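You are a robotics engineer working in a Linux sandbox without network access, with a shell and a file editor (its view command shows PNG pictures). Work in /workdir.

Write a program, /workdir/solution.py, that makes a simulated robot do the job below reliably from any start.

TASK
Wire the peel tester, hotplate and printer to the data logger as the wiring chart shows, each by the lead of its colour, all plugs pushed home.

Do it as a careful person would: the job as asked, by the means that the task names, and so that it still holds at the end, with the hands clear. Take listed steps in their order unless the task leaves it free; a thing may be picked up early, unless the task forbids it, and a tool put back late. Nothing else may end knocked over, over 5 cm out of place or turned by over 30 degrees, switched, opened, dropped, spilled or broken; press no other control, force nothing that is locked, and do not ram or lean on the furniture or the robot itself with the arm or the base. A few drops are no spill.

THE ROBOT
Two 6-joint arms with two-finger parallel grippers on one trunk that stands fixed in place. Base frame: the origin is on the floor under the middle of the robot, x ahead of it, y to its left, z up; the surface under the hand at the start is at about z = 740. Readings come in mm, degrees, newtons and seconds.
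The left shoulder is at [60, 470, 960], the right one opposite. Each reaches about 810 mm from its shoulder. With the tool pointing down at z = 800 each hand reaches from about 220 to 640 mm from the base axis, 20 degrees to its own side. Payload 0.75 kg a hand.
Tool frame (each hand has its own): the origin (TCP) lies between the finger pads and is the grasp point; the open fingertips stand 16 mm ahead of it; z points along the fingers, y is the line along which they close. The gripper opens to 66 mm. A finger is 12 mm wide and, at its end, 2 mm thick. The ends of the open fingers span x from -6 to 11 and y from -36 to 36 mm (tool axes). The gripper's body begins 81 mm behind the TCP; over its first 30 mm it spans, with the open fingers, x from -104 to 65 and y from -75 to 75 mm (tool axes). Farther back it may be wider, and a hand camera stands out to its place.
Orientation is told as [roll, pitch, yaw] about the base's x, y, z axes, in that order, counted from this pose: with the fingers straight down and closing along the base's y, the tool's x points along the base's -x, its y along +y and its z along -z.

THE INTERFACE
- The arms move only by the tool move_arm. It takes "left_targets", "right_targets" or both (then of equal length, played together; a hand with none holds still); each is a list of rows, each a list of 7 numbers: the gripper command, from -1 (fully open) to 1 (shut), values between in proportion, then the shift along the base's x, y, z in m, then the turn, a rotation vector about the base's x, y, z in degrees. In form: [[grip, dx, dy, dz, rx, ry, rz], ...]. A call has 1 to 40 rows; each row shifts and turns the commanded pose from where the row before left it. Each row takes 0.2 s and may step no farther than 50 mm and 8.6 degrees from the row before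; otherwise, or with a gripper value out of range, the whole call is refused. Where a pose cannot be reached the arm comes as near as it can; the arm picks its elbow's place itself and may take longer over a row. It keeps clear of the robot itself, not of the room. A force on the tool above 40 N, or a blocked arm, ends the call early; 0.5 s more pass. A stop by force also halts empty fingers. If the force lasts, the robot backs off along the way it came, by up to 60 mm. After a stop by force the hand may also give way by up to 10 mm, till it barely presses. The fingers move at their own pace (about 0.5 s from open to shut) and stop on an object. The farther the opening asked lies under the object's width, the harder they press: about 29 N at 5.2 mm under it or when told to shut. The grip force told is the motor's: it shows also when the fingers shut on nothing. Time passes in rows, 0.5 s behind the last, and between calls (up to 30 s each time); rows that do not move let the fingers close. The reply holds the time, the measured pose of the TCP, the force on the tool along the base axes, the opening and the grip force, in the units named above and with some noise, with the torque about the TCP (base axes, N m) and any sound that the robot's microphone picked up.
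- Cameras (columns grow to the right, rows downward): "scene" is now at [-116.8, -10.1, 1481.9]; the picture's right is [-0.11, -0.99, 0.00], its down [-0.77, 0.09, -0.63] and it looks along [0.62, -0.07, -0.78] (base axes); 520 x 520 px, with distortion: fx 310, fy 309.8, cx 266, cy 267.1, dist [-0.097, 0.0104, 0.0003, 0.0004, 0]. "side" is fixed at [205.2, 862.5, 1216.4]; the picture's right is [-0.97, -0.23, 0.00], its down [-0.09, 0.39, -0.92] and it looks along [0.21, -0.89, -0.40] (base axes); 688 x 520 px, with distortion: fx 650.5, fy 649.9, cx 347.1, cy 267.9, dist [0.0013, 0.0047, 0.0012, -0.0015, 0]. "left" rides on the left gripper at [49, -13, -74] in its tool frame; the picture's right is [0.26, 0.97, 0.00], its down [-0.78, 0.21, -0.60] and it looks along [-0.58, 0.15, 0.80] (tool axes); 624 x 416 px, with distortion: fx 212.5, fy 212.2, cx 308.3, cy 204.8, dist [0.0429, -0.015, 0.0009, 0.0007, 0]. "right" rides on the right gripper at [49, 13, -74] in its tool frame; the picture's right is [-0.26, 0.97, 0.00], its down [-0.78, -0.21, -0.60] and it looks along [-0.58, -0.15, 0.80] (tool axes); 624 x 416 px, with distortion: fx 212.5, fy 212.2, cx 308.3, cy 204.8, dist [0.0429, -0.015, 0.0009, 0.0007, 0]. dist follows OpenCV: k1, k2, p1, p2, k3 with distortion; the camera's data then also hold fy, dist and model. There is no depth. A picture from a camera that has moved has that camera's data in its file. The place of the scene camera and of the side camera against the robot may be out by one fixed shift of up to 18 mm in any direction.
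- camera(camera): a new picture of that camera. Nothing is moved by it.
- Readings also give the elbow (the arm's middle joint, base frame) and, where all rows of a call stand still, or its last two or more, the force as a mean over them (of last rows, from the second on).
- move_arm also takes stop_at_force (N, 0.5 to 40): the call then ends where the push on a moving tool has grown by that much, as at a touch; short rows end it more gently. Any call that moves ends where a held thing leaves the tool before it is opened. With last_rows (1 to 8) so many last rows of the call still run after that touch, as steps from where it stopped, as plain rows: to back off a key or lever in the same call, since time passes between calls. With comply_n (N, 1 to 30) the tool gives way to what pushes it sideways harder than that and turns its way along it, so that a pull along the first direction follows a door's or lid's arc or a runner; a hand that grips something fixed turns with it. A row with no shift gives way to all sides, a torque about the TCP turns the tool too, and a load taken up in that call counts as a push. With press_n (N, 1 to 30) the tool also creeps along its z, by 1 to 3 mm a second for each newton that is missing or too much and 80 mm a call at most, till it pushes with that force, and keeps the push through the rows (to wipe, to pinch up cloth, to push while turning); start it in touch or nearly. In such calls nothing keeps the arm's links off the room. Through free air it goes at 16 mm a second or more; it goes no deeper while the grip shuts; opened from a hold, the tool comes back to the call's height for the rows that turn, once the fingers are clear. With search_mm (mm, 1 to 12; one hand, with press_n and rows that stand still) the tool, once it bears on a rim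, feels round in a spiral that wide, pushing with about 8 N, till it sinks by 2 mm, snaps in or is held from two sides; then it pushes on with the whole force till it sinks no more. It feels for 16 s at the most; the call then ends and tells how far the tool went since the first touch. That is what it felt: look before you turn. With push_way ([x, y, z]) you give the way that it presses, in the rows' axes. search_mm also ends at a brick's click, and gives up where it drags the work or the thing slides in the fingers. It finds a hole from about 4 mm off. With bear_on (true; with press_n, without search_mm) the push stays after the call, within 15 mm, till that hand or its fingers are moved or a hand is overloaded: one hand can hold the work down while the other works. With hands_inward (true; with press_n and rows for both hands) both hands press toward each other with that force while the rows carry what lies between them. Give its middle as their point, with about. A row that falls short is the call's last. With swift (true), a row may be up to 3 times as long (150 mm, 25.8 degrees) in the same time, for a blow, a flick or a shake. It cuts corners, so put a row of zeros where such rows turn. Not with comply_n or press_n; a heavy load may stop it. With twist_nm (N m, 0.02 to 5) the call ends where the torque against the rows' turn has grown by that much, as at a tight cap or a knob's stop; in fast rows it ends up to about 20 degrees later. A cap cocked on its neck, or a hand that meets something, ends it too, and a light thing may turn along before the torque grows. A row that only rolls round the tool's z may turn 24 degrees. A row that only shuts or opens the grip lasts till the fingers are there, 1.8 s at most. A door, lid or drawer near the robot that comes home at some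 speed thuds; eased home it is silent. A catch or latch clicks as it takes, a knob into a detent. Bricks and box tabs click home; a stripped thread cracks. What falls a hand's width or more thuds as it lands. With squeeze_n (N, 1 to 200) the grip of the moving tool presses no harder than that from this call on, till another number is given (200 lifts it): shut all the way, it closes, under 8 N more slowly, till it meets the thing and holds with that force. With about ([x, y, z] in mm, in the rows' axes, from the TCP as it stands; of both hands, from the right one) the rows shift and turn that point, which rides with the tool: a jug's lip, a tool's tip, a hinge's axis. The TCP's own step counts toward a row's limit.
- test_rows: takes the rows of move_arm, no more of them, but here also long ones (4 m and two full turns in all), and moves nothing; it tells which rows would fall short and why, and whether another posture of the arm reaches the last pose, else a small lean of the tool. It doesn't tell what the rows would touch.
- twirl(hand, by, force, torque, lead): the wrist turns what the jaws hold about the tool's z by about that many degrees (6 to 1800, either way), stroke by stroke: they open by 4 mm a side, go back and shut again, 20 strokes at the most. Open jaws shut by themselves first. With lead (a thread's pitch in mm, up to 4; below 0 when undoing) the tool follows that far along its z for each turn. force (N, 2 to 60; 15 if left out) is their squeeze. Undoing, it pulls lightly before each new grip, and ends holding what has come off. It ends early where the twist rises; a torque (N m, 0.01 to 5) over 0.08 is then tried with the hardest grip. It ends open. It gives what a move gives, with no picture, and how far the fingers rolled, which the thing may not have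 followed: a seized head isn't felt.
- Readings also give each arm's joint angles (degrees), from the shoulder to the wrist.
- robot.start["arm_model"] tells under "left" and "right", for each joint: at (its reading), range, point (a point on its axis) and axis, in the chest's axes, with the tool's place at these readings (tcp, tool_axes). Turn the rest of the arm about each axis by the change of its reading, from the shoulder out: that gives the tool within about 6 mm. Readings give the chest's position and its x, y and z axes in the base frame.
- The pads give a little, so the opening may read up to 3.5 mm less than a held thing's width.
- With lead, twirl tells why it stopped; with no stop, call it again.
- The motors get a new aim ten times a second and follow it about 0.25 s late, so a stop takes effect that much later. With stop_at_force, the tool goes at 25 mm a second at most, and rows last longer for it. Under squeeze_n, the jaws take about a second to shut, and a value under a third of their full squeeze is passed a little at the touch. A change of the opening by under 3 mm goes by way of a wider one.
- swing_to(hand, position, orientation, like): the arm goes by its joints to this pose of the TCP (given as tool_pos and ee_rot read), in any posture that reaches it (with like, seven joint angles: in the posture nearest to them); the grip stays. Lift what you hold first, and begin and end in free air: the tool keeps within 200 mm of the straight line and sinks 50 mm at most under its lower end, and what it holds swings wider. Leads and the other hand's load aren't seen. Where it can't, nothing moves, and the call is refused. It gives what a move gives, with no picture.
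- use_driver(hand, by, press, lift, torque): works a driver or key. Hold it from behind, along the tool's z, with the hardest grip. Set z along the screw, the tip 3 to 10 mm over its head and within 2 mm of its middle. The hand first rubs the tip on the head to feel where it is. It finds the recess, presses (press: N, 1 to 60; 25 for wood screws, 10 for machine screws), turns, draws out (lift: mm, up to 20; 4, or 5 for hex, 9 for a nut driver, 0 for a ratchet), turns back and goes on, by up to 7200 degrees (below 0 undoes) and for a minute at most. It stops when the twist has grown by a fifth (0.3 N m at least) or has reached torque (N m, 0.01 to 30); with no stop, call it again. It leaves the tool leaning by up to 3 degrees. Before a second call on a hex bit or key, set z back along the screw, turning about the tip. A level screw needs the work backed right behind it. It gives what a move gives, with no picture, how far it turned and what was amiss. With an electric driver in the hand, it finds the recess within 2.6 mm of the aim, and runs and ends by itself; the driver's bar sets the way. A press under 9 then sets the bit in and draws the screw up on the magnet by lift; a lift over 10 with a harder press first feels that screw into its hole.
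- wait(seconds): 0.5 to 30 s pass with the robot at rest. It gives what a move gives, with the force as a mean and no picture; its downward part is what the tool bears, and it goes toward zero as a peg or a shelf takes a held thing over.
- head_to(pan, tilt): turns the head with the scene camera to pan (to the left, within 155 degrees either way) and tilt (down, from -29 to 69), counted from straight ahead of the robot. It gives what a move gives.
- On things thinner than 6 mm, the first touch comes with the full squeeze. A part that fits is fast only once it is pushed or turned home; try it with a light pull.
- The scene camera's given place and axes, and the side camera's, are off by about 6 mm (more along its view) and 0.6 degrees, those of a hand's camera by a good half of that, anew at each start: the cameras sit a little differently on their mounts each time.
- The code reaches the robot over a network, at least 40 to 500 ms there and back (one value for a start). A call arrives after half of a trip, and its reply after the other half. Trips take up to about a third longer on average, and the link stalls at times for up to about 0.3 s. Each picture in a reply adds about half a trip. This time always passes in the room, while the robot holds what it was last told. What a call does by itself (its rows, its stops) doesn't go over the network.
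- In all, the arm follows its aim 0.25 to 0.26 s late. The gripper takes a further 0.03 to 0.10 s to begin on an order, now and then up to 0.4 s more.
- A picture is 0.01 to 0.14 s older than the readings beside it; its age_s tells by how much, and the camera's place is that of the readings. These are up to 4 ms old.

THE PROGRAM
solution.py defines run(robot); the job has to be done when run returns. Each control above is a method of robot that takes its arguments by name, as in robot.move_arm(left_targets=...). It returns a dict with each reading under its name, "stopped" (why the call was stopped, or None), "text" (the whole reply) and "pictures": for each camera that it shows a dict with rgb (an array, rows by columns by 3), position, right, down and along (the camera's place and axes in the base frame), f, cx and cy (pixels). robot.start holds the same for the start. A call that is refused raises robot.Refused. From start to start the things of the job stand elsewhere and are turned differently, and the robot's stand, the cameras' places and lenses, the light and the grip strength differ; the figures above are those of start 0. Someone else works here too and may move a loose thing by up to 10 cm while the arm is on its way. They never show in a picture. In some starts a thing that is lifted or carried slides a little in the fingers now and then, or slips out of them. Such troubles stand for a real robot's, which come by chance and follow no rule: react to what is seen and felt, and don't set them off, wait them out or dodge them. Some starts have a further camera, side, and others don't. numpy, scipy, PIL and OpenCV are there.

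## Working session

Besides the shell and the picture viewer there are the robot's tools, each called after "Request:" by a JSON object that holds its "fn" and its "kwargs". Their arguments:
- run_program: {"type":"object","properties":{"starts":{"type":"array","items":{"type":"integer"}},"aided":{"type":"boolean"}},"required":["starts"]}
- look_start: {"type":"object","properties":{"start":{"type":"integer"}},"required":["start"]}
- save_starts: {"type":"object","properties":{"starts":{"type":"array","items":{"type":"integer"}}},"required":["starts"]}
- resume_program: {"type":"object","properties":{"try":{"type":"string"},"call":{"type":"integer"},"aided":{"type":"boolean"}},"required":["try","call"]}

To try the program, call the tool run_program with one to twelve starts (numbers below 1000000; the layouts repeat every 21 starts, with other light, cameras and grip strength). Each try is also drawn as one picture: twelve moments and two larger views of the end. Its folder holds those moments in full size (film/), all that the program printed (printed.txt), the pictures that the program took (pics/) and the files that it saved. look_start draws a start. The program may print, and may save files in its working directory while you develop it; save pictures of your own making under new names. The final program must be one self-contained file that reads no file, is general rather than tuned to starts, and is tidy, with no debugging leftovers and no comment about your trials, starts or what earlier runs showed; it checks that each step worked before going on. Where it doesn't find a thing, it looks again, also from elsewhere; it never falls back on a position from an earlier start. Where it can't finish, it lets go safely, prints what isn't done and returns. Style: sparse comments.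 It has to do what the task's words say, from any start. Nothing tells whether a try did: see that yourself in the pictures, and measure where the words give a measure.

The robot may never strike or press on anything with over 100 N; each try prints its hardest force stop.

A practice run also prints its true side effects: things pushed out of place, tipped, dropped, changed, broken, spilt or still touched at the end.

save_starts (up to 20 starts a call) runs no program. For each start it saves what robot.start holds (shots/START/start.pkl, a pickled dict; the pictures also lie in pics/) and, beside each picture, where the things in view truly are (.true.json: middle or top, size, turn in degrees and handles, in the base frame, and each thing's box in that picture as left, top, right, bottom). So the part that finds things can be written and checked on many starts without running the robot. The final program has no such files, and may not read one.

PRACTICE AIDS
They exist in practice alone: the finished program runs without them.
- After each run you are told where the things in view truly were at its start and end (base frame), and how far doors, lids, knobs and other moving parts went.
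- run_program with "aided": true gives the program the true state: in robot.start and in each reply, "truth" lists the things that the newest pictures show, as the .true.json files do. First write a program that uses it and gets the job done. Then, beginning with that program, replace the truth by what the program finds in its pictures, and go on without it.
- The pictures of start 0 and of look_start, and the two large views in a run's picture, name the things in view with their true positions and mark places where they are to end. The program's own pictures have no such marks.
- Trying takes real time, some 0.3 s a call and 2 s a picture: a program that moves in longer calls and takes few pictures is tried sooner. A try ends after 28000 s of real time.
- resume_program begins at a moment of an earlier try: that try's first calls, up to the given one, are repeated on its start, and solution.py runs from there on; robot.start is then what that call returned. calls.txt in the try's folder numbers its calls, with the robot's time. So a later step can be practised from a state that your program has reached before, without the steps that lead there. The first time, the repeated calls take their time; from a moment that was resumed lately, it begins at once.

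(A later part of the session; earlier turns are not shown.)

```bash
cd /workdir && ls -la && wc -l src/* && cat src/p1_geom.py src/p3_arm.py
```

```text
total 134644
drwxr-xr-x 10 agent agent     4096 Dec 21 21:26 .
drwxr-xr-x 22 root  root      4096 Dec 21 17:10 ..
-rw-r--r--  1 agent agent      385 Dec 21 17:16 base.py
-rw-r--r--  1 agent agent     3283 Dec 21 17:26 bp.py
-rw-r--r--  1 agent agent     4892 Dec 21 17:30 bp2.py
-rw-r--r--  1 agent agent     1278 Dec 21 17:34 bp3.py
-rw-r--r--  1 agent agent     1865 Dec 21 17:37 bp4.py
-rw-r--r--  1 agent agent     4384 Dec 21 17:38 bp5.py
-rw-r--r--  1 agent agent      581 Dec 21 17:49 build.py
-rw-r--r--  1 agent agent     1159 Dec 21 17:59 bx.py
-rw-r--r--  1 agent agent     2112 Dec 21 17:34 cal1.py
-rw-r--r--  1 agent agent      613 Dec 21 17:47 calib0.pkl
-rw-r--r--  1 agent agent      613 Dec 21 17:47 calib21.pkl
-rw-r--r--  1 agent agent     1405 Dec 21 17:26 cam.py
-rw-r--r--  1 agent agent     1311 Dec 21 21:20 ch1.py
-rw-r--r--  1 agent agent      806 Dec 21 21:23 ch2.py
-rw-r--r--  1 agent agent      952 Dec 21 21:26 db1.py
-rw-r--r--  1 agent agent      677 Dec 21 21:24 db2.py
-rw-r--r--  1 agent agent     2405 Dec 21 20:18 dev.py
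-rw-r--r--  1 agent agent      760 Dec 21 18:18 devp.py
-rw-r--r--  1 agent agent      711 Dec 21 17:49 e1.py
-rw-r--r--  1 agent agent     1562 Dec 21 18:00 e2.py
-rw-r--r--  1 agent agent     1408 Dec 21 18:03 e3.py
-rw-r--r--  1 agent agent     1358 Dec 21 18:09 e4.py
-rw-r--r--  1 agent agent      547 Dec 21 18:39 e5.py
-rw-r--r--  1 agent agent     1481 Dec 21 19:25 e6.py
-rw-r--r--  1 agent agent      550 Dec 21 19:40 e7.py
-rw-r--r--  1 agent agent     3766 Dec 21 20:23 e8.py
-rw-r--r--  1 agent agent     1849 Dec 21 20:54 e9.py
-rw-r--r--  1 agent agent      424 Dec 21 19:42 ed.py
-rw-r--r--  1 agent agent     3968 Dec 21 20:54 edit1.py
-rw-r--r--  1 agent agent      888 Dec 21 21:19 edit2.py
-rw-r--r--  1 agent agent    10742 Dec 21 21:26 edit3.py
-rw-r--r--  1 agent agent     2157 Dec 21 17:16 ex1.py
-rw-r--r--  1 agent agent      996 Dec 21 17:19 ex2.py
-rw-r--r--  1 agent agent      869 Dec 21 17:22 ex3.py
-rw-r--r--  1 agent agent     1756 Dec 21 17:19 exl.py
-rw-r--r--  1 agent agent     3180 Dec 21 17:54 fg1.py
-rw-r--r--  1 agent agent     1178 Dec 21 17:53 fg2.py
-rw-r--r--  1 agent agent      664 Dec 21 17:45 fr1.py
-rw-r--r--  1 agent agent      547 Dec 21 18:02 fr2.py
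-rw-r--r--  1 agent agent     1293 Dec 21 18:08 fr3.py
-rw-r--r--  1 agent agent      634 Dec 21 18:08 fr4.py
-rw-r--r--  1 agent agent     2438 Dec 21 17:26 init.pkl
-rw-r--r--  1 agent agent     1312 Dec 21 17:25 kin.py
-rwxr-xr-x  1 agent agent      207 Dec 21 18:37 lg
-rw-r--r--  1 agent agent      893 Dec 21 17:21 lib0.py
-rw-r--r--  1 agent agent 11387234 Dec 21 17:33 panels0.pkl
-rw-r--r--  1 agent agent 57560182 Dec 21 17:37 panels1.pkl
drwxr-xr-x  2 agent agent     4096 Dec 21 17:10 pics
-rw-r--r--  1 agent agent 68542207 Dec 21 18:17 plugviews.pkl
drwxr-xr-x 27 agent agent     4096 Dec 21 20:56 runs
drwxr-xr-x 28 agent agent     4096 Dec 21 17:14 shots
-rw-r--r--  1 agent agent     1223 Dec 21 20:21 sl1.py
-rw-r--r--  1 agent agent     1149 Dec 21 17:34 socks.pkl
-rw-r--r--  1 agent agent    77145 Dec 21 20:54 solution.py
drwxr-xr-x  2 agent agent     4096 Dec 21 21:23 src
drwxr-xr-x  2 agent agent     4096 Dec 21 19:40 src_v1
drwxr-xr-x  2 agent agent     4096 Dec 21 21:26 src_v2
-rw-r--r--  1 agent agent      584 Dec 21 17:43 st1.py
drwxr-xr-x  3 agent agent     4096 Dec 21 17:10 start0
-rw-r--r--  1 agent agent      724 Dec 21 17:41 t1.py
-rw-r--r--  1 agent agent     1678 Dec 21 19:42 t10.py
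-rw-r--r--  1 agent agent     1345 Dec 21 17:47 t2.py
-rw-r--r--  1 agent agent      280 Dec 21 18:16 t3.py
-rw-r--r--  1 agent agent      676 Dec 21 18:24 t4.py
-rw-r--r--  1 agent agent     1098 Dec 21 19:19 t5.py
-rw-r--r--  1 agent agent      600 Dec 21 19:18 t6.py
-rw-r--r--  1 agent agent      592 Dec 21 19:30 t7.py
-rw-r--r--  1 agent agent      939 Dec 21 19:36 t8.py
-rw-r--r--  1 agent agent      675 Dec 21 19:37 t9.py
-rw-r--r--  1 agent agent      316 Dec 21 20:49 tr1.py
-rw-r--r--  1 agent agent      600 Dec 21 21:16 tr2.py
drwxr-xr-x  2 agent agent     4096 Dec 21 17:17 v
   56 src/dev_rec.py
  170 src/p1_geom.py
  191 src/p2_panel.py
  266 src/p3_arm.py
  241 src/p4_plug.py
   55 src/p4z_chart.py
  159 src/p5_rig.py
  487 src/p6_job.py
 1625 total
"""Wires the peel tester, hotplate and printer to the data logger. Units: mm and degrees."""
import contextlib
import copy
import functools
import itertools

import cv2
import numpy as np
from scipy.optimize import linear_sum_assignment
from scipy.spatial.transform import Rotation

HANDS = ('left', 'right')
SIDE = {'left': 1, 'right': -1}
TABLE = 740.
UP = np.array([0., 0., 1.])
TOOL_DOWN = np.diag([-1., 1., -1.])
norm = np.linalg.norm


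# ---------------------------------------------------------------- geometry

def turn(vector):
    return cv2.Rodrigues(np.radians(np.asarray(vector, float)))[0]


def turn_of(R):
    return np.degrees(Rotation.from_matrix(R).as_rotvec())


def wrap(angle):
    return (angle + 180) % 360 - 180


def heading(v):
    return np.degrees(np.arctan2(v[1], v[0]))


def skew(v):
    return np.array([[0, -v[2], v[1]], [v[2], 0, -v[0]], [-v[1], v[0], 0]])


class Pose:
    def __init__(self, p=(0, 0, 0), R=None):
        self.p = np.array(p, float)
        self.R = np.eye(3) if R is None else R

    def __matmul__(self, other):
        if isinstance(other, Pose):
            return Pose(self.p + self.R @ other.p, self.R @ other.R)
        return np.asarray(other, float) @ self.R.T + self.p

    def inv(self):
        return Pose(-self.R.T @ self.p, self.R.T)

    def shifted(self, d):
        return Pose(self.p + d, self.R)

    def nudged(self, x):
        """The pose after a shift and a turn, both in its own axes."""
        return self @ Pose(x[:3], turn(x[3:]))

    def nudge_to(self, other):
        d = self.inv() @ other
        return np.r_[d.p, turn_of(d.R)]

    def toward(self, other, t):
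        return self.nudged(t * self.nudge_to(other))


def level(p, yaw):
    return Pose(p, turn([0, 0, yaw]))


def tool_pose(p, yaw=0., tilt=0., lean=0.):
    """Fingers down and ahead by tilt, the wrist to the left by lean; the hand's camera looks along yaw."""
    return Pose(p, turn([0, 0, yaw]) @ turn([-lean, 0, 0]) @ turn([0, -tilt, 0]) @ TOOL_DOWN)


class View:
    """A picture with its lens and place."""

    def __init__(self, pic, reach=260.):
        self.range = reach
        self.rgb = np.asarray(pic['rgb'])[..., :3].astype(np.float32)
        axes = np.array([pic['right'], pic['down'], pic['along']], float).T
        self.pose = Pose(pic['position'], Rotation.from_matrix(axes).as_matrix())
        self.f = np.array([pic['f'], pic.get('fy', pic['f'])], float)
        self.centre = np.array([pic['cx'], pic['cy']], float)
        self.dist = np.array(pic.get('dist', np.zeros(5)), float)
        self.free = np.ones(self.rgb.shape[:2], np.float32)

    def pixels(self, c):
        z = np.maximum(c[..., 2], 1e-2)
        x, y = c[..., 0] / z, c[..., 1] / z
        r2 = np.minimum(x * x + y * y, 3.5)
        k1, k2, p1, p2, k3 = self.dist[:5]
        g = 1 + r2 * (k1 + r2 * (k2 + r2 * k3))
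        bent = np.stack([x * g + 2 * p1 * x * y + p2 * (r2 + 2 * x * x),
                         y * g + 2 * p2 * x * y + p1 * (r2 + 2 * y * y)], -1)
        return np.where(c[..., 2:] > 1, np.clip(bent * self.f + self.centre, -3e3, 3e3), -3e3)

    def project(self, points):
        return self.pixels(self.pose.inv() @ points)

    def slopes(self, c):
        """Pixel change per mm, for points given in the camera's axes."""
        return np.stack([self.pixels(c + d) - self.pixels(c - d) for d in 0.5 * np.eye(3)], -1)

    def hide(self, points, rim=3):
        """Marks the hull of the points as not free."""
        uv = self.project(points)
        uv = uv[uv[:, 0] > -3e3]
        if len(uv) > 2:
            hull = cv2.convexHull(np.rint(uv).astype(np.int32))
            cv2.fillConvexPoly(self.free, hull, 0)
            cv2.polylines(self.free, [hull], True, 0, 2 * rim + 1)

    def at(self, uv, image=None):
        uv = np.asarray(uv, np.float32)
        flat = uv.reshape(-1, uv.shape[-2], 2)
        image = self.rgb if image is None else image
        out = cv2.remap(image, flat[..., 0], flat[..., 1], cv2.INTER_LINEAR)
        return out.reshape(uv.shape[:-1] + image.shape[2:])


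def motion_slopes(points):
    """Change of points per unit of a nudge of the frame that they are fixed in."""
    spin = np.radians(np.cross(np.eye(3), points[:, None])).transpose(0, 2, 1)
    return np.concatenate([np.broadcast_to(np.eye(3), spin.shape), spin], 2)


class Chain:
    """Kinematics of one arm."""

    def __init__(self, start, hand):
        model = start['arm_model'][hand]
        self.used = [i for i, a in enumerate(model['axis']) if norm(a) > 0.5]
        chest = Pose(start['chest position'], np.array(start['chest axes'], float).T)
        self.q0 = np.array(model['at'], float)[self.used]
        self.limits = np.array(model['range'], float)[self.used]
        self.points = chest @ np.array(model['point'])[self.used]
        axes = np.array(model['axis'])[self.used] @ chest.R.T
        self.axes = axes / norm(axes, axis=1)[:, None]
        self.tool = chest @ Pose(model['tcp'], Rotation.from_matrix(np.array(model['tool_axes']).T).as_matrix())

    def forward(self, q):
        """The tool's pose and its slopes against the joints, in base axes."""
        R, t, axes, points = np.eye(3), np.zeros(3), [], []
        for a, p, d in zip(self.axes, self.points, q - self.q0):
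            axes.append(R @ a)
            points.append(R @ p + t)
            Q = turn(a * d)
            t, R = t + R @ (p - Q @ p), R @ Q
        tool = Pose(t, R) @ self.tool
        axes = np.array(axes)
        return tool, np.vstack([np.radians(np.cross(axes, tool.p - np.array(points))).T, axes.T])

    def inverse(self, goal, q):
        """The joints near q that reach goal, and by how much they miss it."""
        q = np.array(q, float)
        for _ in range(25):
            tool, J = self.forward(q)
            miss = np.r_[goal.p - tool.p, 3 * np.degrees(cv2.Rodrigues(goal.R @ tool.R.T)[0].ravel())]
            if norm(miss) < 0.03:
                break
            J[3:] *= 3
            step = np.linalg.solve(J.T @ J + 2e-3 * np.eye(6), J.T @ miss)
            q += step * min(1, 20 / np.abs(step).max())
        return q, norm(miss)


# ---------------------------------------------------------------- arms

# Friction lets each joint rest this far behind its command, in degrees.
PLAY = np.array([0.2, 0.75, 0.45, 0.16, 0.18, 0.16])
STIFFNESS = np.array([5., 5.2, 5.2, 1.5, 2.7, 1.5])  # N m per degree

# Convex parts of a finger in the tool's axes: x, y inside and outside of the shut finger, z.
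FINGER = ([(8, 0.4, 2.8, 15.5), (-1, 0.4, 2.8, 15.5), (20, 5.7, 23, -37.5), (20, 6.8, 20, -59), (-24.7, 6.6, 20, -55.7)],
          [(23, 6.4, 25.3, -60), (28, 6.4, 25.3, -54), (28, 6.4, 25.3, -47), (23, 6.4, 25.3, -41), (16, 6.4, 25.3, -40)],
          [(21, 6.8, 25, -56), (20.4, 8, 25, -79), (-8.3, 7, 25, -65), (-24.7, 6.6, 20, -55.7)])

# Boxes, as spans in x, y and z: the gripper's body in the tool's axes, the instruments in their panels' axes.
GRIPPER = ((-32, 32, -75, 75, -111, -81), (30, 68, -35, 35, -111, -68), (-104, -32, -35, 35, -111, -85))
CASINGS = {'PEEL TESTER': ((0, 130, -125, 125, -35, 35), (10, 130, -123, 123, 35, 80)),
           LOGGER: ((0, 130, -133, 133, -35, 41), (125, 250, -200, 200, -35, 260)),
           'HOTPLATE': ((0, 130, -66, 66, -35, 35), (8, 130, -60, 60, 35, 56)),
           'PRINTER': ((0, 130, -46, 46, -35, 35), (18, 130, -38, 38, 35, 64))}


@functools.lru_cache
def hand_points(opening):
    t = np.linspace(0, 1, 7)[:, None, None, None]
    parts = [finger_corners(part, side, opening) for part in FINGER for side in (1, -1)]
    parts += [np.array(list(itertools.product(b[:2], b[2:4], b[4:])), float) for b in GRIPPER]
    return np.unique(np.concatenate([(p[:, None] * t + p * (1 - t)).reshape(-1, 3) for p in parts]).round(), axis=0)


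def finger_corners(part, side, opening):
    return np.array([[x, side * (y + opening / 2), z] for x, *ys, z in part for y in ys])


def clearance(points, obstacles):
    """Least distance from the points to the obstacles, each a frame and boxes in it, or to 2 mm under the table."""
    gap = points[:, 2].min() - TABLE + 2
    for frame, boxes in obstacles.values():
        local = frame.inv() @ points
        for box in np.array(boxes):
            gap = min(gap, np.maximum(box[::2] - local, local - box[1::2]).max(1).min())
    return gap


class Trouble(Exception):
    """A step did not work."""


class Arm:
    """One arm, moved by true poses: readings corrected by joint offsets, commands by the joints' play."""

    def __init__(self, robot, hand, obstacles):
        self.robot, self.hand, self.side, self.obstacles = robot, hand, SIDE[hand], obstacles
        self.held = None
        self.chain = Chain(robot.start, hand)
        self.offsets, self.slack = np.zeros(6), np.zeros(6)
        self.asked_opening = 66.
        self.read(robot.start)
        self.given_mount = self.chain.forward(self.q)[0].inv() @ View(robot.start['pictures'][hand]).pose
        self.mount = self.given_mount

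    def read(self, reply):
        angles = Rotation.from_euler('xyz', reply[self.hand + '_ee_rot'], degrees=True)
        tool = Pose(reply[self.hand + '_tool_pos'], angles.as_matrix() @ TOOL_DOWN)
        self.q = self.chain.inverse(tool, np.array(reply[self.hand + '_joint angles'])[self.chain.used])[0]
        self.force = np.array(reply.get(self.hand + '_mean force', reply[self.hand + '_contact_force']), float)
        self.opening = reply[self.hand + '_opening']
        self.stopped = reply['stopped']

    @property
    def pose(self):
        return self.at(self.q)

    def at(self, q):
        return self.chain.forward(q + self.offsets)[0]

    def solve(self, goal, *seeds):
        """Joint readings for goal, with the elbow up and the wrist neither straight nor flipped over."""
        for seed in seeds:
            q, miss = self.chain.inverse(goal, seed + self.offsets)
            if q[4] < 0:
                q[3:] = q[3] + 180, -q[4], q[5] + 180
                q, miss = self.chain.inverse(goal, q)
            q = wrap(q - self.offsets)
            inside = np.all((q > self.chain.limits[:, 0] + 3) & (q < self.chain.limits[:, 1] - 3))
            if miss < 0.5 and inside and q[2] > 25 and abs(q[3]) < 125 and q[4] > 10:
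                return q

    def reach(self, goal, opening, margin=3.):
        """Joint readings for goal, if the arm can work there with the hand clear."""
        if clearance(goal @ hand_points(opening), self.obstacles) >= margin:
            q = self.solve(goal, self.chain.q0)
            if q is not None and 32 < q[2] < 148 and q[4] > 14:
                return q

    def plan(self, goals, step=30., margin=20.):
        """Joint readings along a clear way through the goals, or None."""
        path = [self.q]
        for goal in goals:
            first = path[-1]
            last = self.solve(goal, first, self.chain.q0)
            if last is None:
                return None
            count = int(max(norm(goal.p - self.at(first).p) / step, np.abs(last - first).max() / 7.5)) + 1
            path += [first + t * (last - first) for t in np.arange(1, count + 1) / count]
        hand = hand_points(round(self.opening if self.held else self.asked_opening))
        if self.held:
            hand = np.r_[hand, self.held.frame @ plug_parts(self.held.kind)[2]]
        places = [self.at(q) @ hand for q in path]
        gaps = np.array([clearance(place, self.obstacles) for place in places])
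        run = np.r_[0, np.cumsum(norm(np.diff(places, axis=0), axis=2).mean(1))]
        needed = np.minimum(np.minimum(gaps[0] + 0.1 * run, max(gaps[-1], 3) + 0.1 * (run[-1] - run)) - 1.5, margin)
        return path if np.all(gaps >= needed) else None

    def send(self, commands, rest=1, **options):
        """Runs through these joint commands, of which the first is the present one."""
        grip = float(np.clip(1 - self.asked_opening / 33, -1, 1))
        poses = [self.chain.forward(q)[0] for q in commands]
        rows = []
        for a, b in zip(poses, poses[1:]):
            shift, spin = b.p - a.p, turn_of(b.R @ a.R.T)
            count = int(max(norm(shift) / 49, norm(spin) / 8.4)) + 1
            rows += [[grip] + (np.r_[shift / 1000, spin] / count).tolist()] * count
        rows += [[grip] + [0.] * 6] * rest
        for first in range(0, len(rows), 40):
            reply = self.robot.move_arm(**{self.hand + '_targets': rows[first:first + 40]}, **options)
            self.read(reply)
            if self.stopped:
                break
        return reply

    def check(self):
        if self.stopped:
            self.slack = np.zeros(6)
            raise Trouble('the %s arm was stopped: %s' % (self.hand, self.stopped))

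    def go(self, *goals, step=30., margin=0., **options):
        path = self.plan(goals, step, margin)
        if path is None:
            raise Trouble('the %s arm cannot go there' % self.hand)
        commands, run = [self.q + self.slack], np.zeros(6)
        for a, b in zip(path, path[1:]):
            run = np.where((b - a) * run >= 0, run, 0) + b - a
            self.slack = self.slack + (PLAY * np.sign(run) - self.slack) * np.clip(np.abs(run) / 0.1 - 0.3, 0, 1)
            commands.append(b + self.slack)
        self.send(commands, **options)
        self.check()

    def line_up(self, goal, way, back=8.):
        """Backs off and comes to goal along way with every joint sliding. Gives what is left of the way."""
        end = self.solve(goal, self.q)
        start = self.solve(goal.shifted(-back * way), self.q)
        if end is None or start is None:
            raise Trouble('the %s arm cannot go there' % self.hand)
        sense = np.where(end >= start, 1, -1)
        start = end - sense * np.maximum(np.abs(end - start), 0.25)
        commands = [self.q + self.slack, start - sense * PLAY]
        self.slack = sense * PLAY
        self.send(commands + [start + t * (end - start) + self.slack for t in (0.1, 0.5, 0.8, 1)])
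        self.check()
        miss = goal.p - self.pose.p
        if norm(miss) > 6:
            self.slack = self.slack + end - self.q
        return miss

    def command(self, joints):
        """Sets the joints' command. Tells whether a snap was heard."""
        start = self.q + self.slack
        reply = self.send([start, (start + joints) / 2, joints])
        self.slack = joints - self.q
        self.check()
        return 'snap' in str(reply.get('heard'))

    def creep(self, shift, push=(0, 0, 0)):
        """Shifts the command, and adds what the soft joints need to push harder by so many newtons."""
        J = self.chain.forward(self.q)[1]
        return self.command(self.q + self.slack + np.linalg.solve(J, np.r_[shift, 0, 0, 0])
                            + np.degrees(J[:3].T @ push) / 1000 / STIFFNESS)

    def brace(self, way):
        """Takes up the joints' play for a move along way."""
        self.command(self.q + PLAY * np.tanh(30 * np.linalg.solve(self.chain.forward(self.q)[1], np.r_[way, 0, 0, 0])))

    def shove(self, way, limit, entry=-np.inf, sweep=0.):
        """Pushes along way in short steps, harder where it stalls. Up to entry it only sweeps lightly sideways.
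        Tells whether something snapped in."""
        start, aim, gone, force, snaps = self.pose.p, 0., -2., 0., []
        while len(snaps) < 25 and not any(snaps[:-1]):
            last, gone = gone, (self.pose.p - start) @ way
            more = 4. * (gone - last < 1.2)
            if more and (force > (7 if gone < entry else 40) or -self.force @ way > limit):
                break
            snaps.append(self.creep((gone + 2.5 - aim) * way + sweep * (0 < gone < entry), more * way))
            aim, force = gone + 2.5, force + more
        note('  shove', len(snaps), any(snaps), gone, force, self.force)  #dbg
        return self.command(self.q) or any(snaps)

    def open(self, opening, **options):
        self.asked_opening = opening
        self.send([self.q], rest=2, **options)

    def look(self):
        view = View(self.robot.camera(camera=self.hand)['pictures'][self.hand])
        view.q = self.chain.inverse(view.pose @ self.given_mount.inv(), self.q)[0]
        view.arm, view.opening = self, self.opening
        self.place(view)
        return view

    def place(self, view):
        view.tool = self.at(view.q)
        view.pose = view.tool @ self.mount
        view.free[:] = 1
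        t = np.linspace(0, 1, 9)[:, None, None, None]
        for side, part in itertools.product((1, -1), FINGER):
            corners = finger_corners(part, side, view.opening)
            view.hide(view.tool @ (corners[:, None] * t + corners * (1 - t)).reshape(-1, 3))


def carried(point, frame):
    """Turns a shift and a turn about point, in base axes, into a nudge of frame."""
    A = np.kron(np.eye(2), frame.R.T)
    A[:3, 3:] = -frame.R.T @ np.radians(skew(frame.p - point))
    return A


class Calibration:
    """Joint offsets, camera mounts and panel places that best explain all views of the panels."""

    def __init__(self, arms, frames):
        self.arms, self.frames, self.sightings = list(arms), frames, []

    def add(self, view, name, frame, information):
        self.frames.setdefault(name, level(frame.p, heading(frame.R[:, 0])))
        self.sightings.append((view.arm, view.q, name, view.pose.inv() @ frame, information))

    def solve(self, rounds=4):
        names = list(self.frames)
        size = 12 * len(self.arms) + 4 * len(names)
        stiffness = 1 / np.square(([1.5] * 3 + [3.] * 3 + [3.] * 3 + [0.4] * 3) * len(self.arms)
                                  + [1e3, 1e3, 0.7, 1e2] * len(names))
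        for _ in range(rounds):
            away = [np.r_[a.offsets, a.given_mount.nudge_to(a.mount)] for a in self.arms]
            away += [[0, 0, self.frames[n].p[2] - TABLE - SOCKET_HEIGHT, 0] for n in names]
            H, g = np.diag(stiffness), -stiffness * np.concatenate(away)
            self.misfits = []
            for arm, q, name, seen, information in self.sightings:
                tool, slopes = arm.chain.forward(q + arm.offsets)
                camera, frame = tool @ arm.mount, self.frames[name]
                miss = (camera @ seen).nudge_to(frame)
                by_camera = carried(camera.p, frame)
                J = np.zeros((6, size))
                i, k = 12 * self.arms.index(arm), 12 * len(self.arms) + 4 * names.index(name)
                J[:, i:i + 6] = -carried(tool.p, frame) @ slopes
                J[:, i + 6:i + 12] = -by_camera @ np.kron(np.eye(2), camera.R)
                J[:, k:k + 4] = carried(frame.p, frame)[:, [0, 1, 2, 5]]
                noise = by_camera @ np.diag(np.square([0.3] * 3 + [0.12] * 3)) @ by_camera.T
                W = information @ np.linalg.inv(np.eye(6) + noise @ information)
                self.misfits.append(miss @ W @ miss)
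                W = W / (1 + self.misfits[-1] / 15)
                H += J.T @ W @ J
                g -= J.T @ W @ miss
            step = np.linalg.solve(H, g)
            for i, arm in enumerate(self.arms):
                arm.offsets = arm.offsets + step[12 * i:12 * i + 6]
                arm.mount = arm.mount.nudged(step[12 * i + 6:12 * i + 12])
            for name, d in zip(names, step[12 * len(self.arms):].reshape(-1, 4)):
                self.frames[name] = level(self.frames[name].p + d[:3], heading(self.frames[name].R[:, 0]) + d[3])
        self.spread = np.sqrt(np.diag(np.linalg.inv(H)))
```

```bash
cd /workdir && cat src/p6_job.py
```

```text
# ---------------------------------------------------------------- wiring

OFF = None  #dbg
TILT = 15.
TILTS = (TILT, 22, 29, 36)
# Places, outward and up from a socket's middle, where a plug's tip is set down in turn to sweep inward for the hole.
PECKS = ((0.8, -0.2), (1.2, -1.3), (1.2, 1), (2.8, -0.2), (1.5, -2.4), (1.5, 2.1), (-1.5, -0.2), (3.5, -1.6), (3.5, 1.4))
CARRY_HEIGHT = 75.


def grasp(tilt=TILT, lean=0., back=False):
    """The tool's pose in the frame of the plug that it is to grasp."""
    turned = Pose(UP * 0.16 * abs(lean), turn([-lean, 0, 0]) @ turn([0, 0, 180 * back]))
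    return turned @ tool_pose([-4 - 0.27 * (tilt - TILT), 0, 11.7 - 0.1 * (tilt - TILT)], 0, tilt)


def seat(socket, kind, gap=0., roll=0.):
    """A plug's frame on the socket's axis, that far from home."""
    return socket @ Pose([-SHAPES[kind][0][0] - gap, 0, 0], turn([roll, 0, 0]))


def width(kind):
    return 2 * SHAPES[kind][0][1]


def above_table(pose, opening, gap):
    """The pose, raised if need be to keep the hand that far over the table."""
    return pose.shifted(UP * max(0, TABLE + gap - (pose @ hand_points(round(opening)))[:, 2].min()))


class Lead:
    def __init__(self, colour, logger_socket, device_socket):
        self.colour, self.labels = colour, (logger_socket, device_socket)
        self.kind = SOCKETS[logger_socket][2]
        self.mishaps = []

    def failures(self, plug):
        """How often a grasp has failed at this place."""
        return sum(norm(plug.frame.p - p) < 12 for p in self.mishaps)


class Job(Rig):
    def __init__(self, robot):
        super().__init__(robot)
        self.plugged, self.fittings = {}, {}

    def empty(self, lead):
        return [label for label in lead.labels if label not in self.plugged]

    def mark(self, label, fitting):
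        """Notes how the socket's plug was put in, or with None that it has none."""
        self.fittings.clear()
        self.plugged.pop(label, None)
        self.obstacles.pop(label, None)
        if fitting:
            self.plugged[label] = fitting
            self.obstacles[label] = (self.socket(label), [(-40, 0, -8, 8, -8, 8)])

    def nearer(self, point):
        return sorted(self.arms.values(), key=lambda arm: norm(arm.chain.points[0] - point))

    # ---- looking

    def coloured(self, view, colour):
        """A copy of the view with this colour's signal, and with the plugs in the sockets left out."""
        view = copy.copy(view)
        view.signal, view.linear = tint(balanced(view, self.row), colour)
        view.free = view.free.copy()
        for label in self.plugged:
            kind = SOCKETS[label][2]
            view.hide(seat(self.socket(label), kind) @ np.concatenate(plug_parts(kind)), 1)
        return view

    def lead_signals(self, view):
        """For each colour, how surely each pixel shows it."""
        rgb = balanced(view, self.row)
        return np.dstack([np.clip(3 * tint(rgb, c)[0] - (2 if c == 'black' else 0.9), 0, 1) for c in COLOURS])

    def hints(self, lead, count):
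        return spot_plugs(self.coloured(self.scene, lead.colour), self.row, count)

    def peek(self, frame, across, tilts=(32, 20, 45)):
        """A near view of this place, from beside the heading across if it can be."""
        yaws = sorted(range(-75, 76, 25), key=lambda yaw: abs(yaw) / 300 + abs(np.cos(np.radians(yaw - across))))
        for arm, yaw, tilt in itertools.product(self.nearer(frame.p), yaws, tilts):
            pose = self.aim(arm, frame.p, 145, yaw, tilt)
            if arm.reach(pose, 66, 10) is not None:
                return self.visit(arm, pose, low=65)

    def find_plugs(self, lead):
        """A view with loose plugs of the lead. Looks where the head sees some, from two sides, then all over."""
        self.overview()
        hints = [frame for _, frame in self.hints(lead, 4)]
        looks = [(hint, heading(hint.R[:, 0]) + angle) for angle in (0, 65) for hint in hints]
        looks += [(lying(self.row @ Pose([x, y, 0]), lead.kind), 90)
                  for k, y in enumerate(range(-480, 481, 160)) for x in (-70, -160, -250)[::(-1) ** k]]
        best = (0.35, None, [])
        for count, (frame, across) in enumerate(looks, 1):
            view = self.peek(frame, across)
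            if view is None:
                continue
            plugs = loose_plugs(self.coloured(view, lead.colour), self.row, lead.kind)
            note('plugs', frame.p.round(), [(p.frame.p.round(1), turn_of(p.frame.R).round(), round(p.share, 2)) for p in plugs])  #dbg
            for plug in plugs:
                plug.share -= 0.15 * lead.failures(plug) * (plug.share < 0.85)
            top = max((plug.share for plug in plugs), default=0)
            if top > best[0]:
                best = (top, view, [plug for plug in plugs if plug.share > min(0.7, top - 0.05)])
            if best[0] > (0.8 if count < 3 else 0.6):
                break
        return best[1:]

    # ---- choosing a grasp

    def fitting(self, arm, label, tool):
        """Cost and roll at which the arm, holding a plug by this grasp, best gets it into the socket."""
        kind, options = SOCKETS[label][2], []
        for roll in (0,) if kind == 'net' else range(0, -36 * arm.side, -7 * arm.side):
            home = seat(self.socket(label), kind, -1, roll)
            # The wrist gives under the push, which brings the hand nearer to the instrument.
            bent = home @ Pose(R=turn([0, 6, 0])) @ tool
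            q = arm.reach(home @ tool, 24, 2)
            if q is not None and q[2] > 48 and clearance(bent @ hand_points(14), self.obstacles) > 2.5:
                options.append((abs(roll) / 15 + max(0, 72 - q[2]) / 4, roll))
        return min(options, default=(np.inf, None))

    def usual_fitting(self, arm, label, tilt):
        if (arm.hand, label, tilt) not in self.fittings:
            cost, roll = self.fitting(arm, label, grasp(tilt))
            self.fittings[arm.hand, label, tilt] = (cost + abs(tilt - TILT) / 7, roll)
        return self.fittings[arm.hand, label, tilt]

    @staticmethod
    def can_grasp(arm, pose):
        return all(arm.reach(*way) is not None for way in (
            (pose, 16, 1.5), (above_table(pose, 26, 1), 26, 2.5), (pose.shifted(35 * UP), 30, 4)))

    def direct_way(self, frame, labels, leans=(0, 6, 12, 18, 24)):
        """The cheapest cost, arm, grasp and socket by which a plug lying there goes straight in."""
        ways = [(self.usual_fitting(arm, label, tilt)[0] + lean / 6 + 3 * labels.index(label), arm, tilt, sign * lean, label)
                for arm in self.arms.values() for label in labels for tilt in TILTS
                for lean in leans for sign in ((1, -1) if lean else (1,))]
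        for cost, arm, tilt, lean, label in sorted(ways, key=lambda way: way[0]):
            if cost < 12 and self.can_grasp(arm, frame @ grasp(tilt, lean)):
                return cost, arm, grasp(tilt, lean), label

    def any_way(self, frame, tilts=(TILT, 3, 27)):
        for lean, back, tilt in itertools.product((0, 8, -8, 16, -16, 25, -25, 33, -33), (0, 1), tilts):
            for arm in self.nearer(frame.p):
                if self.can_grasp(arm, frame @ grasp(tilt, lean, back)):
                    return 12 + abs(lean) / 4, arm, grasp(tilt, lean, back), None

    def choose(self, view, plugs, lead):
        """The plug to go for, with an arm, a grasp and a socket as far as there are any."""
        clutter, ways = self.lead_signals(view).max(2), []
        for plug in plugs:
            frame = self.settled(plug).frame
            cost, *way = self.direct_way(frame, self.empty(lead)) or self.any_way(frame) or (30, None, None, None)
            cost += 4 * sum(self.finger_room(view, clutter, plug, side)[0] for side in (1, -1))
            ways.append((cost + 6 * lead.failures(plug) - (self.row.inv() @ frame.p)[0] / 8, plug, *way))
        return min(ways, key=lambda way: way[0])[1:]

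    @staticmethod
    def settled(plug):
        """Takes the plug to lie flat on the table, as far as the views agree with that."""
        flat = lying(plug.frame, plug.kind)
        off, spread = np.abs(plug.frame.nudge_to(flat)), np.sqrt(np.diag(plug.cover))
        fits = off < np.maximum(2 * spread, [0, 0, 2, 10, 3, 0])
        return plug.drawn_to(flat, np.where(fits, [1e3, 1e3, 0.8 if fits[3:5].all() else 1e3, 1, 0.7, 1e3], 1e3))

    @staticmethod
    def finger_room(view, clutter, plug, side):
        """How cluttered the best place for a finger on that side is, and its gap from the plug."""
        view = copy.copy(view)
        view.free = view.free.copy()
        view.hide(plug.frame @ np.concatenate(plug_parts(plug.kind)[:2]), 2)
        costs = []
        for gap in (7, 5, 3.5, 2, 0.5):
            place = lattice(range(-9, 4, 3), side * (width(plug.kind) / 2 + gap + np.array([0, 1.5, 3])), (0,))
            uv = view.project(plug.frame @ place)
            seen = view.at(uv, view.free) > 0.99
            costs.append((np.mean(np.where(seen, view.at(uv, clutter), 0.3)) + 0.015 * abs(gap - 7), gap))
        return min(costs)

    def crossing(self, views, frames, plug, colour):
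        """For each frame, how much lead, in cubic mm, may run through the air where the fingers would come down."""
        column = lattice(range(-12, 5, 2), range(-14, 15, 2), range(8, 40, 2))
        points = np.array([lying(frame, 'jack') @ column for frame in frames])
        shown = np.ones(points.shape[:2] + (len(COLOURS),))
        for view in views:
            own = copy.copy(view)
            own.free = np.ones_like(view.free)
            for part in plug_parts(plug.kind):
                own.hide(plug.frame @ part, 3)
            for frame in frames[1:]:
                own.hide(frame @ lattice((-12, 8), (-4, 4), (-6, 0)), 3)
            signals, uv = self.lead_signals(view) * view.free[..., None], view.project(points)
            signals[..., list(COLOURS).index(colour)] *= own.free
            shown = np.minimum(shown, np.stack([view.at(uv, signal) for signal in cv2.split(signals)], -1))
        return 8 * np.sum(shown.max(2) > 0.5, 1)

    # ---- handling

    def hover(self, arm, pose, colour):
        """Brings the half open hand over pose and looks."""
        self.take(arm)
        arm.asked_opening = 30.
        self.travel(arm, pose.shifted(35 * UP), low=CARRY_HEIGHT, rest=2)
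        return self.coloured(arm.look(), colour)

    def come_down(self, arm, goal, narrow):
        """Lowers the fingers around what lies at goal. They narrow before the last millimetres if they lean."""
        clear = above_table(goal, arm.asked_opening, 0.5)
        arm.go(clear.shifted(11 * UP), step=12)
        for _ in range(2):
            miss = arm.line_up(clear, -UP, 11)
            if norm(miss) < 2:
                break
        note('down', miss, arm.asked_opening, (clear.p - goal.p)[2], arm.force)  #dbg
        if norm(miss) > 6:
            raise Trouble('something is in the way of the fingers')
        if norm(clear.p - goal.p) > 0.7:
            arm.open(narrow)
            arm.go(above_table(goal, narrow, 0.), margin=-5)

    def pick(self, arm, plug, tool, lead, first_view):
        """Grasps and lifts the plug, unless a lead lies across it."""
        view = self.hover(arm, self.settled(plug).frame @ tool, lead.colour)
        seen = plug.loosened([1, 1, 1, 0.3, 0.3, 0.3]).fitted(view, start=match_plug(view, [plug.frame], plug.kind, 12))
        note('above', seen.frame.p, turn_of(lying(seen.frame, seen.kind).R.T @ seen.frame.R), seen.share, filling(view, plug))  #dbg
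        if seen.share > 0.6:
            plug = seen
        elif plug.share < 0.75 or filling(view, plug) < 0.4:
            raise Trouble('no %s plug lies there now' % lead.colour)
        plug = self.settled(plug)
        crossing = self.crossing([first_view, view], [plug.frame], plug, lead.colour)[0]
        note('  crossing', crossing)  #dbg
        if crossing > 120:
            return False
        clutter = self.lead_signals(view).max(2)
        left, right = (self.finger_room(view, clutter, plug, side)[1] for side in (1, -1))
        arm.asked_opening = width(plug.kind) + left + right
        self.come_down(arm, plug.frame @ Pose([0, (left - right) / 2, 0]) @ tool,
                       width(plug.kind) + 3 + abs(left - right))
        self.close(arm, plug, lead.colour)
        arm.go(arm.pose.shifted(40 * UP), step=15, margin=-5, rest=0)
        self.check_hold(arm)
        return True

    def close(self, arm, plug, colour):
        """Shuts the fingers on the plug, which they centre and square, and measures how it sits between them."""
        held = plug.seen_from(arm.pose)
        arm.open(0)
        ahead = held.frame.R[:, 0] * [1, 0, 1] / norm(held.frame.R[::2, 0])
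        across = np.array([0, np.sign(held.frame.R[1, 1]), 0])
        centred = Pose(held.frame.p * [1, 0, 1], np.array([ahead, across, np.cross(ahead, across)]).T)
        cover = held.cover * np.outer(*[[1, 0, 1, 0, 1, 0]] * 2)
        arm.held = Plug(plug.kind, centred, cover).loosened([0.3, 1, 0.3, 1.5, 0.7, 0.7])
        self.check_hold(arm)
        seen = self.in_hand(arm, arm.look(), colour, arm.held, (4, 2, 2))
        note('hold', arm.opening, seen.frame.p, arm.held.frame.nudge_to(seen.frame), seen.share)  #dbg
        if seen.share > 0.4:
            arm.held = seen

    @staticmethod
    def check_hold(arm):
        if not -3.5 < arm.opening - width(arm.held.kind) < 2.5:
            arm.held = None
            raise Trouble('the fingers are %.1f mm apart, not on a plug' % arm.opening)

    def in_hand(self, arm, view, colour, guess, reaches):
        view = self.coloured(view, colour)
        if colour != 'black':
            view.free[:] = 1
        view.pose = arm.mount
        return guess.fitted(view, reaches)

    def release(self, arm):
        arm.held = None
        arm.open(max(arm.opening + 10, 22))
        pose = arm.pose
        back = pose.shifted(-25 * pose.R[:, 2])
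        arm.go(back, back.shifted(25 * UP), step=13, margin=-20, rest=0)

    def put_down(self, arm, frame, lead):
        """Lays the plug, which has that frame in the tool's axes, on a clear spot near its socket."""
        labels = self.empty(lead)[:1]
        wanted = self.row.inv() @ self.socket(labels[0]).p
        tied = [self.socket(label).p for label in lead.labels if label in self.plugged]
        now = heading((self.row.inv() @ arm.pose @ frame).R[:, 0])
        clutter = cv2.GaussianBlur(self.lead_signals(self.scene).max(2), (0, 0), 6)
        spots = []
        for x, y, yaw in itertools.product((-130, -165, -200), range(-400, 401, 40), range(-135, 136, 45)):
            spot = lying(self.row @ level([x, y, 0], yaw), lead.kind)
            if all(norm(spot.p - p) < 380 for p in tied) and all(norm(spot.p - p) > 30 for p in lead.mishaps):
                crowd = self.scene.at(self.scene.project(spot.p[None]), clutter)[0]
                spots.append((abs(y - wanted[1]) / 150 + abs(yaw) / 150 + abs(yaw - now) / 150 + 8 * crowd, spot))
        goals = ((spot, above_table(spot @ frame.inv(), 22, 1.5).shifted(UP)) for _, spot in sorted(spots, key=lambda s: s[0]))
        goals = list(itertools.islice(((spot, goal) for spot, goal in goals if self.can_grasp(arm, goal)), 40))
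        if not goals:
            raise Trouble('there is no room to put the plug down')
        spot, goal = next((pair for pair in goals if self.direct_way(pair[0], labels, (0,))), goals[0])
        note('put down', spot.p, heading(spot.R[:, 0]))  #dbg
        self.travel(arm, goal.shifted(50 * UP), step=25, low=CARRY_HEIGHT, rest=0)
        arm.go(goal, step=10, margin=-5)
        self.release(arm)

    def drag(self, plug, lead, view):
        """Draws out by its lead a plug that cannot be grasped where it lies, and lays it on a clear spot."""
        frames = trace_lead(self.coloured(view, lead.colour), plug)
        second = self.peek(frames[:5][-1], heading(view.pose.R[:, 2]), (5, 20))
        costs = self.crossing([view, second] if second else [view], frames, plug, lead.colour) / 50
        costs += np.abs(np.arange(len(frames)) - 2 * max(0, lead.failures(plug) - 2))
        note('drag', np.round(costs))  #dbg
        for k in np.argsort(costs):
            frame, way = frames[k], self.any_way(frames[k], (3, TILT))
            if way:
                break
        else:
            raise Trouble('the %s lead is out of reach' % lead.colour)
        arm, tool = way[1:3]
        view = self.hover(arm, frame @ tool, lead.colour)
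        sides = np.arange(-14, 15.)
        signal = view.at(view.project(frame @ lattice(range(-8, 1, 2), sides, (-2,))), view.signal)
        ridge = np.convolve(signal.reshape(-1, len(sides)).mean(0), np.ones(5) / 5, 'same') - np.abs(sides) / 50
        arm.asked_opening = 20.
        self.come_down(arm, frame @ Pose([0, sides[ridge.argmax()], 0]) @ tool, 10)
        arm.open(0)
        note('  pinch', k, sides[ridge.argmax()], arm.opening)  #dbg
        if arm.opening < 1.5:
            raise Trouble('the fingers missed the %s lead' % lead.colour)
        pose = arm.pose
        out = pose.shifted(5 * UP - 40 * frame.R[:, 0])
        if arm.plan([out], 10, 2) is None:
            out = pose.shifted(5 * UP - 30 * self.row.R[:, 0])
        arm.go(out, out.shifted(40 * UP), step=10, margin=-5, rest=0)
        self.put_down(arm, pose.inv() @ frame @ Pose([min(20 + 8 * k, 45), 0, 0]), lead)

    # ---- plugging in

    def sight_socket(self, arm, label, colour):
        """Looks past the held plug. Notes a slip in the fingers, and gives the socket's frame as seen from here."""
        view = arm.look()
        self.check_hold(arm)
        before = arm.held
        after = self.in_hand(arm, view, colour, before.loosened([2.5, 0.2, 2, 0.3, 3, 0.2]), (14, 9, 5, 3, 2))
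        ends = np.array(SHAPES[before.kind][0]) * [[1, 0, 1], [-1, 0, -1]]
        moved = np.diff([view.project(view.tool @ plug.frame @ ends)[:, 1] for plug in (before, after)], axis=0)[0]
        note('  slip?', moved, before.frame.nudge_to(after.frame)[::2], after.share)  #dbg
        if after.share > 0.5 and np.abs(moved).max() > 3:
            arm.held = after
        for part in plug_parts(arm.held.kind):
            view.hide(view.tool @ arm.held.frame @ part, 2)
        self.sight(view, (4, 2), (3, 3, 3, 1, 1, 1))
        name = SOCKETS[label][0]
        lever = self.frames[name].inv() @ self.socket(label)
        frame, _, count = track_panel(view, self.panels[name], self.frames[name], (4, 2), (1, 1, 1, 0.1, 0.1, 0.1))
        note('  socket', count, self.socket(label).nudge_to(frame @ lever)[:3])  #dbg
        return frame @ lever

    def insert(self, arm, label, lead):
        kind, length = lead.kind, 2 * SHAPES[lead.kind][1][0]
        socket, way = self.socket(label), self.socket(label).R[:, 0]
        roll = self.fitting(arm, label, arm.held.frame.inv())[1]
        if roll is None:
            raise Trouble('%s is out of reach' % label)

        def before(gap, up=0.):
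            return seat(socket, kind, length + gap, roll).shifted(up * UP) @ arm.held.frame.inv()

        def tip():
            return socket.inv() @ arm.pose @ arm.held.frame @ [SHAPES[kind][0][0] + length, 0, 0]

        self.travel(arm, before(22, 28), step=25, low=CARRY_HEIGHT, rest=2)
        for count, (outward, up) in enumerate(PECKS):
            if count % 3 == 0:
                if count:
                    arm.go(before(15), before(22, 28), step=12, margin=-5, rest=2)
                socket = self.sight_socket(arm, label, lead.colour)
                checkpoint(self, 'insert ' + label)  #dbg
                if OFF: socket = socket @ Pose([0, *OFF])  #dbg
                arm.go(before(15, 14), before(15), step=10, margin=-2)
            arm.line_up(before(8), way)
            for depth in (-5, -3, -1.5):
                arm.creep(socket.R @ (([depth, outward * arm.side, up] - tip()) * [1, 0.8, 0.8]))
            start = tip()  #dbg
            snapped = arm.shove(way, 24, 2.6 - tip()[0], -0.6 * arm.side * socket.R[:, 1])
            note('  push', arm.hand, label, count, snapped, start, tip(), roll, arm.q[2], arm.opening)  #dbg
            self.check_hold(arm)
            if snapped:
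                if OFF is not None: return  #dbg
                self.mark(label, arm)
                return self.release(arm)
            depth = tip()[0]
            arm.go(arm.pose.shifted(-(max(depth, 0) + 10) * way), step=6, margin=-20, rest=0)
            if depth > 5 and count > 0:
                break
        raise Trouble('the %s plug did not go into %s' % (lead.colour, label))

    def recover(self, lead):
        """Frees the hands after a step that failed."""
        for arm in self.arms.values():
            try:
                if arm.held and self.empty(lead):
                    arm.go(arm.pose.shifted(-15 * self.row.R[:, 0]), step=8, margin=-20, rest=0)
                    self.put_down(arm, arm.held.frame, lead)
            except Trouble:
                pass
            try:
                if arm.asked_opening < 30 or arm.stopped:
                    self.release(arm)
            except Trouble:
                pass

    def wire(self, lead, attempts=9):
        for _ in range(attempts):
            if not self.empty(lead):
                return
            checkpoint(self, '%s %s' % (lead.colour, self.empty(lead)))  #dbg
            plug = None
            try:
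                view, plugs = self.find_plugs(lead)
                if not plugs:
                    return
                plug, arm, tool, label = self.choose(view, plugs, lead)
                note('way', arm and arm.hand, label, plug.frame.p, tool and turn_of(tool.R @ TOOL_DOWN).round())  #dbg
                if arm is None or lead.failures(plug) > 1 or not self.pick(arm, plug, tool, lead, view):
                    self.drag(plug, lead, view)
                elif label:
                    self.insert(arm, label, lead)
                else:
                    self.put_down(arm, arm.held.frame, lead)
            except Trouble as trouble:
                note('TROUBLE', str(trouble)[:110])  #dbg
                if plug:
                    lead.mishaps.append(plug.frame.p)
                self.recover(lead)

    def reseat(self, label):
        """Feels for a plug in the socket, presses it home and notes whether there is one."""
        socket, kind = self.socket(label), SOCKETS[label][2]
        used = self.plugged.get(label)
        self.mark(label, None)
        arm, tilt = min(itertools.product(used[:1] if used else self.arms.values(), (TILT, 23, 30)),
                        key=lambda way: self.usual_fitting(way[0], label, way[1])[0])
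        roll = self.usual_fitting(arm, label, tilt)[1]
        goal = seat(socket, kind, 1, roll) @ grasp(tilt).shifted(-UP)
        try:
            self.take(arm)
            arm.asked_opening = 26.
            self.travel(arm, goal.shifted(-40 * goal.R[:, 2]), low=CARRY_HEIGHT, rest=0)
            for _ in range(3):
                arm.asked_opening = 26.
                arm.go(goal, step=12, margin=-2)
                arm.open(0)
                if abs(arm.opening - width(kind)) > 3.5:
                    used = None
                    break
                start, used = arm.pose.p, (arm, roll)
                snapped = arm.press(socket.R[:, 0], 15)
                note('  reseat', label, arm.opening, goal.p - start, arm.pose.p - start)  #dbg
                if snapped or (arm.pose.p - start) @ socket.R[:, 0] < 2.5:
                    break
                self.release(arm)
            self.release(arm)
        finally:
            self.mark(label, used)

    def wire_all(self, leads):
        """Wires the leads, those nearest to the instruments first since wired ones arch over that strip."""
        self.overview()
        leads = sorted(leads, key=lambda lead: -sum((self.row.inv() @ frame.p)[0] for _, frame in self.hints(lead, 2)))
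        note('order', [(lead.colour, [(round(s, 2), f.p[:2].round()) for s, f in self.hints(lead, 3)]) for lead in leads])  #dbg
        for _ in range(4):
            for lead in leads:
                self.wire(lead)
            checkpoint(self, 'reseat')  #dbg
            for label in sorted(SOCKETS, key=lambda label: self.socket(label).p[1]):
                try:
                    self.reseat(label)
                except Trouble as trouble:
                    note('TROUBLE', label, str(trouble)[:110])  #dbg
                    self.recover(leads[0])
            note('missing', [label for label in SOCKETS if label not in self.plugged])  #dbg
            if not any(map(self.empty, leads)):
                break
```

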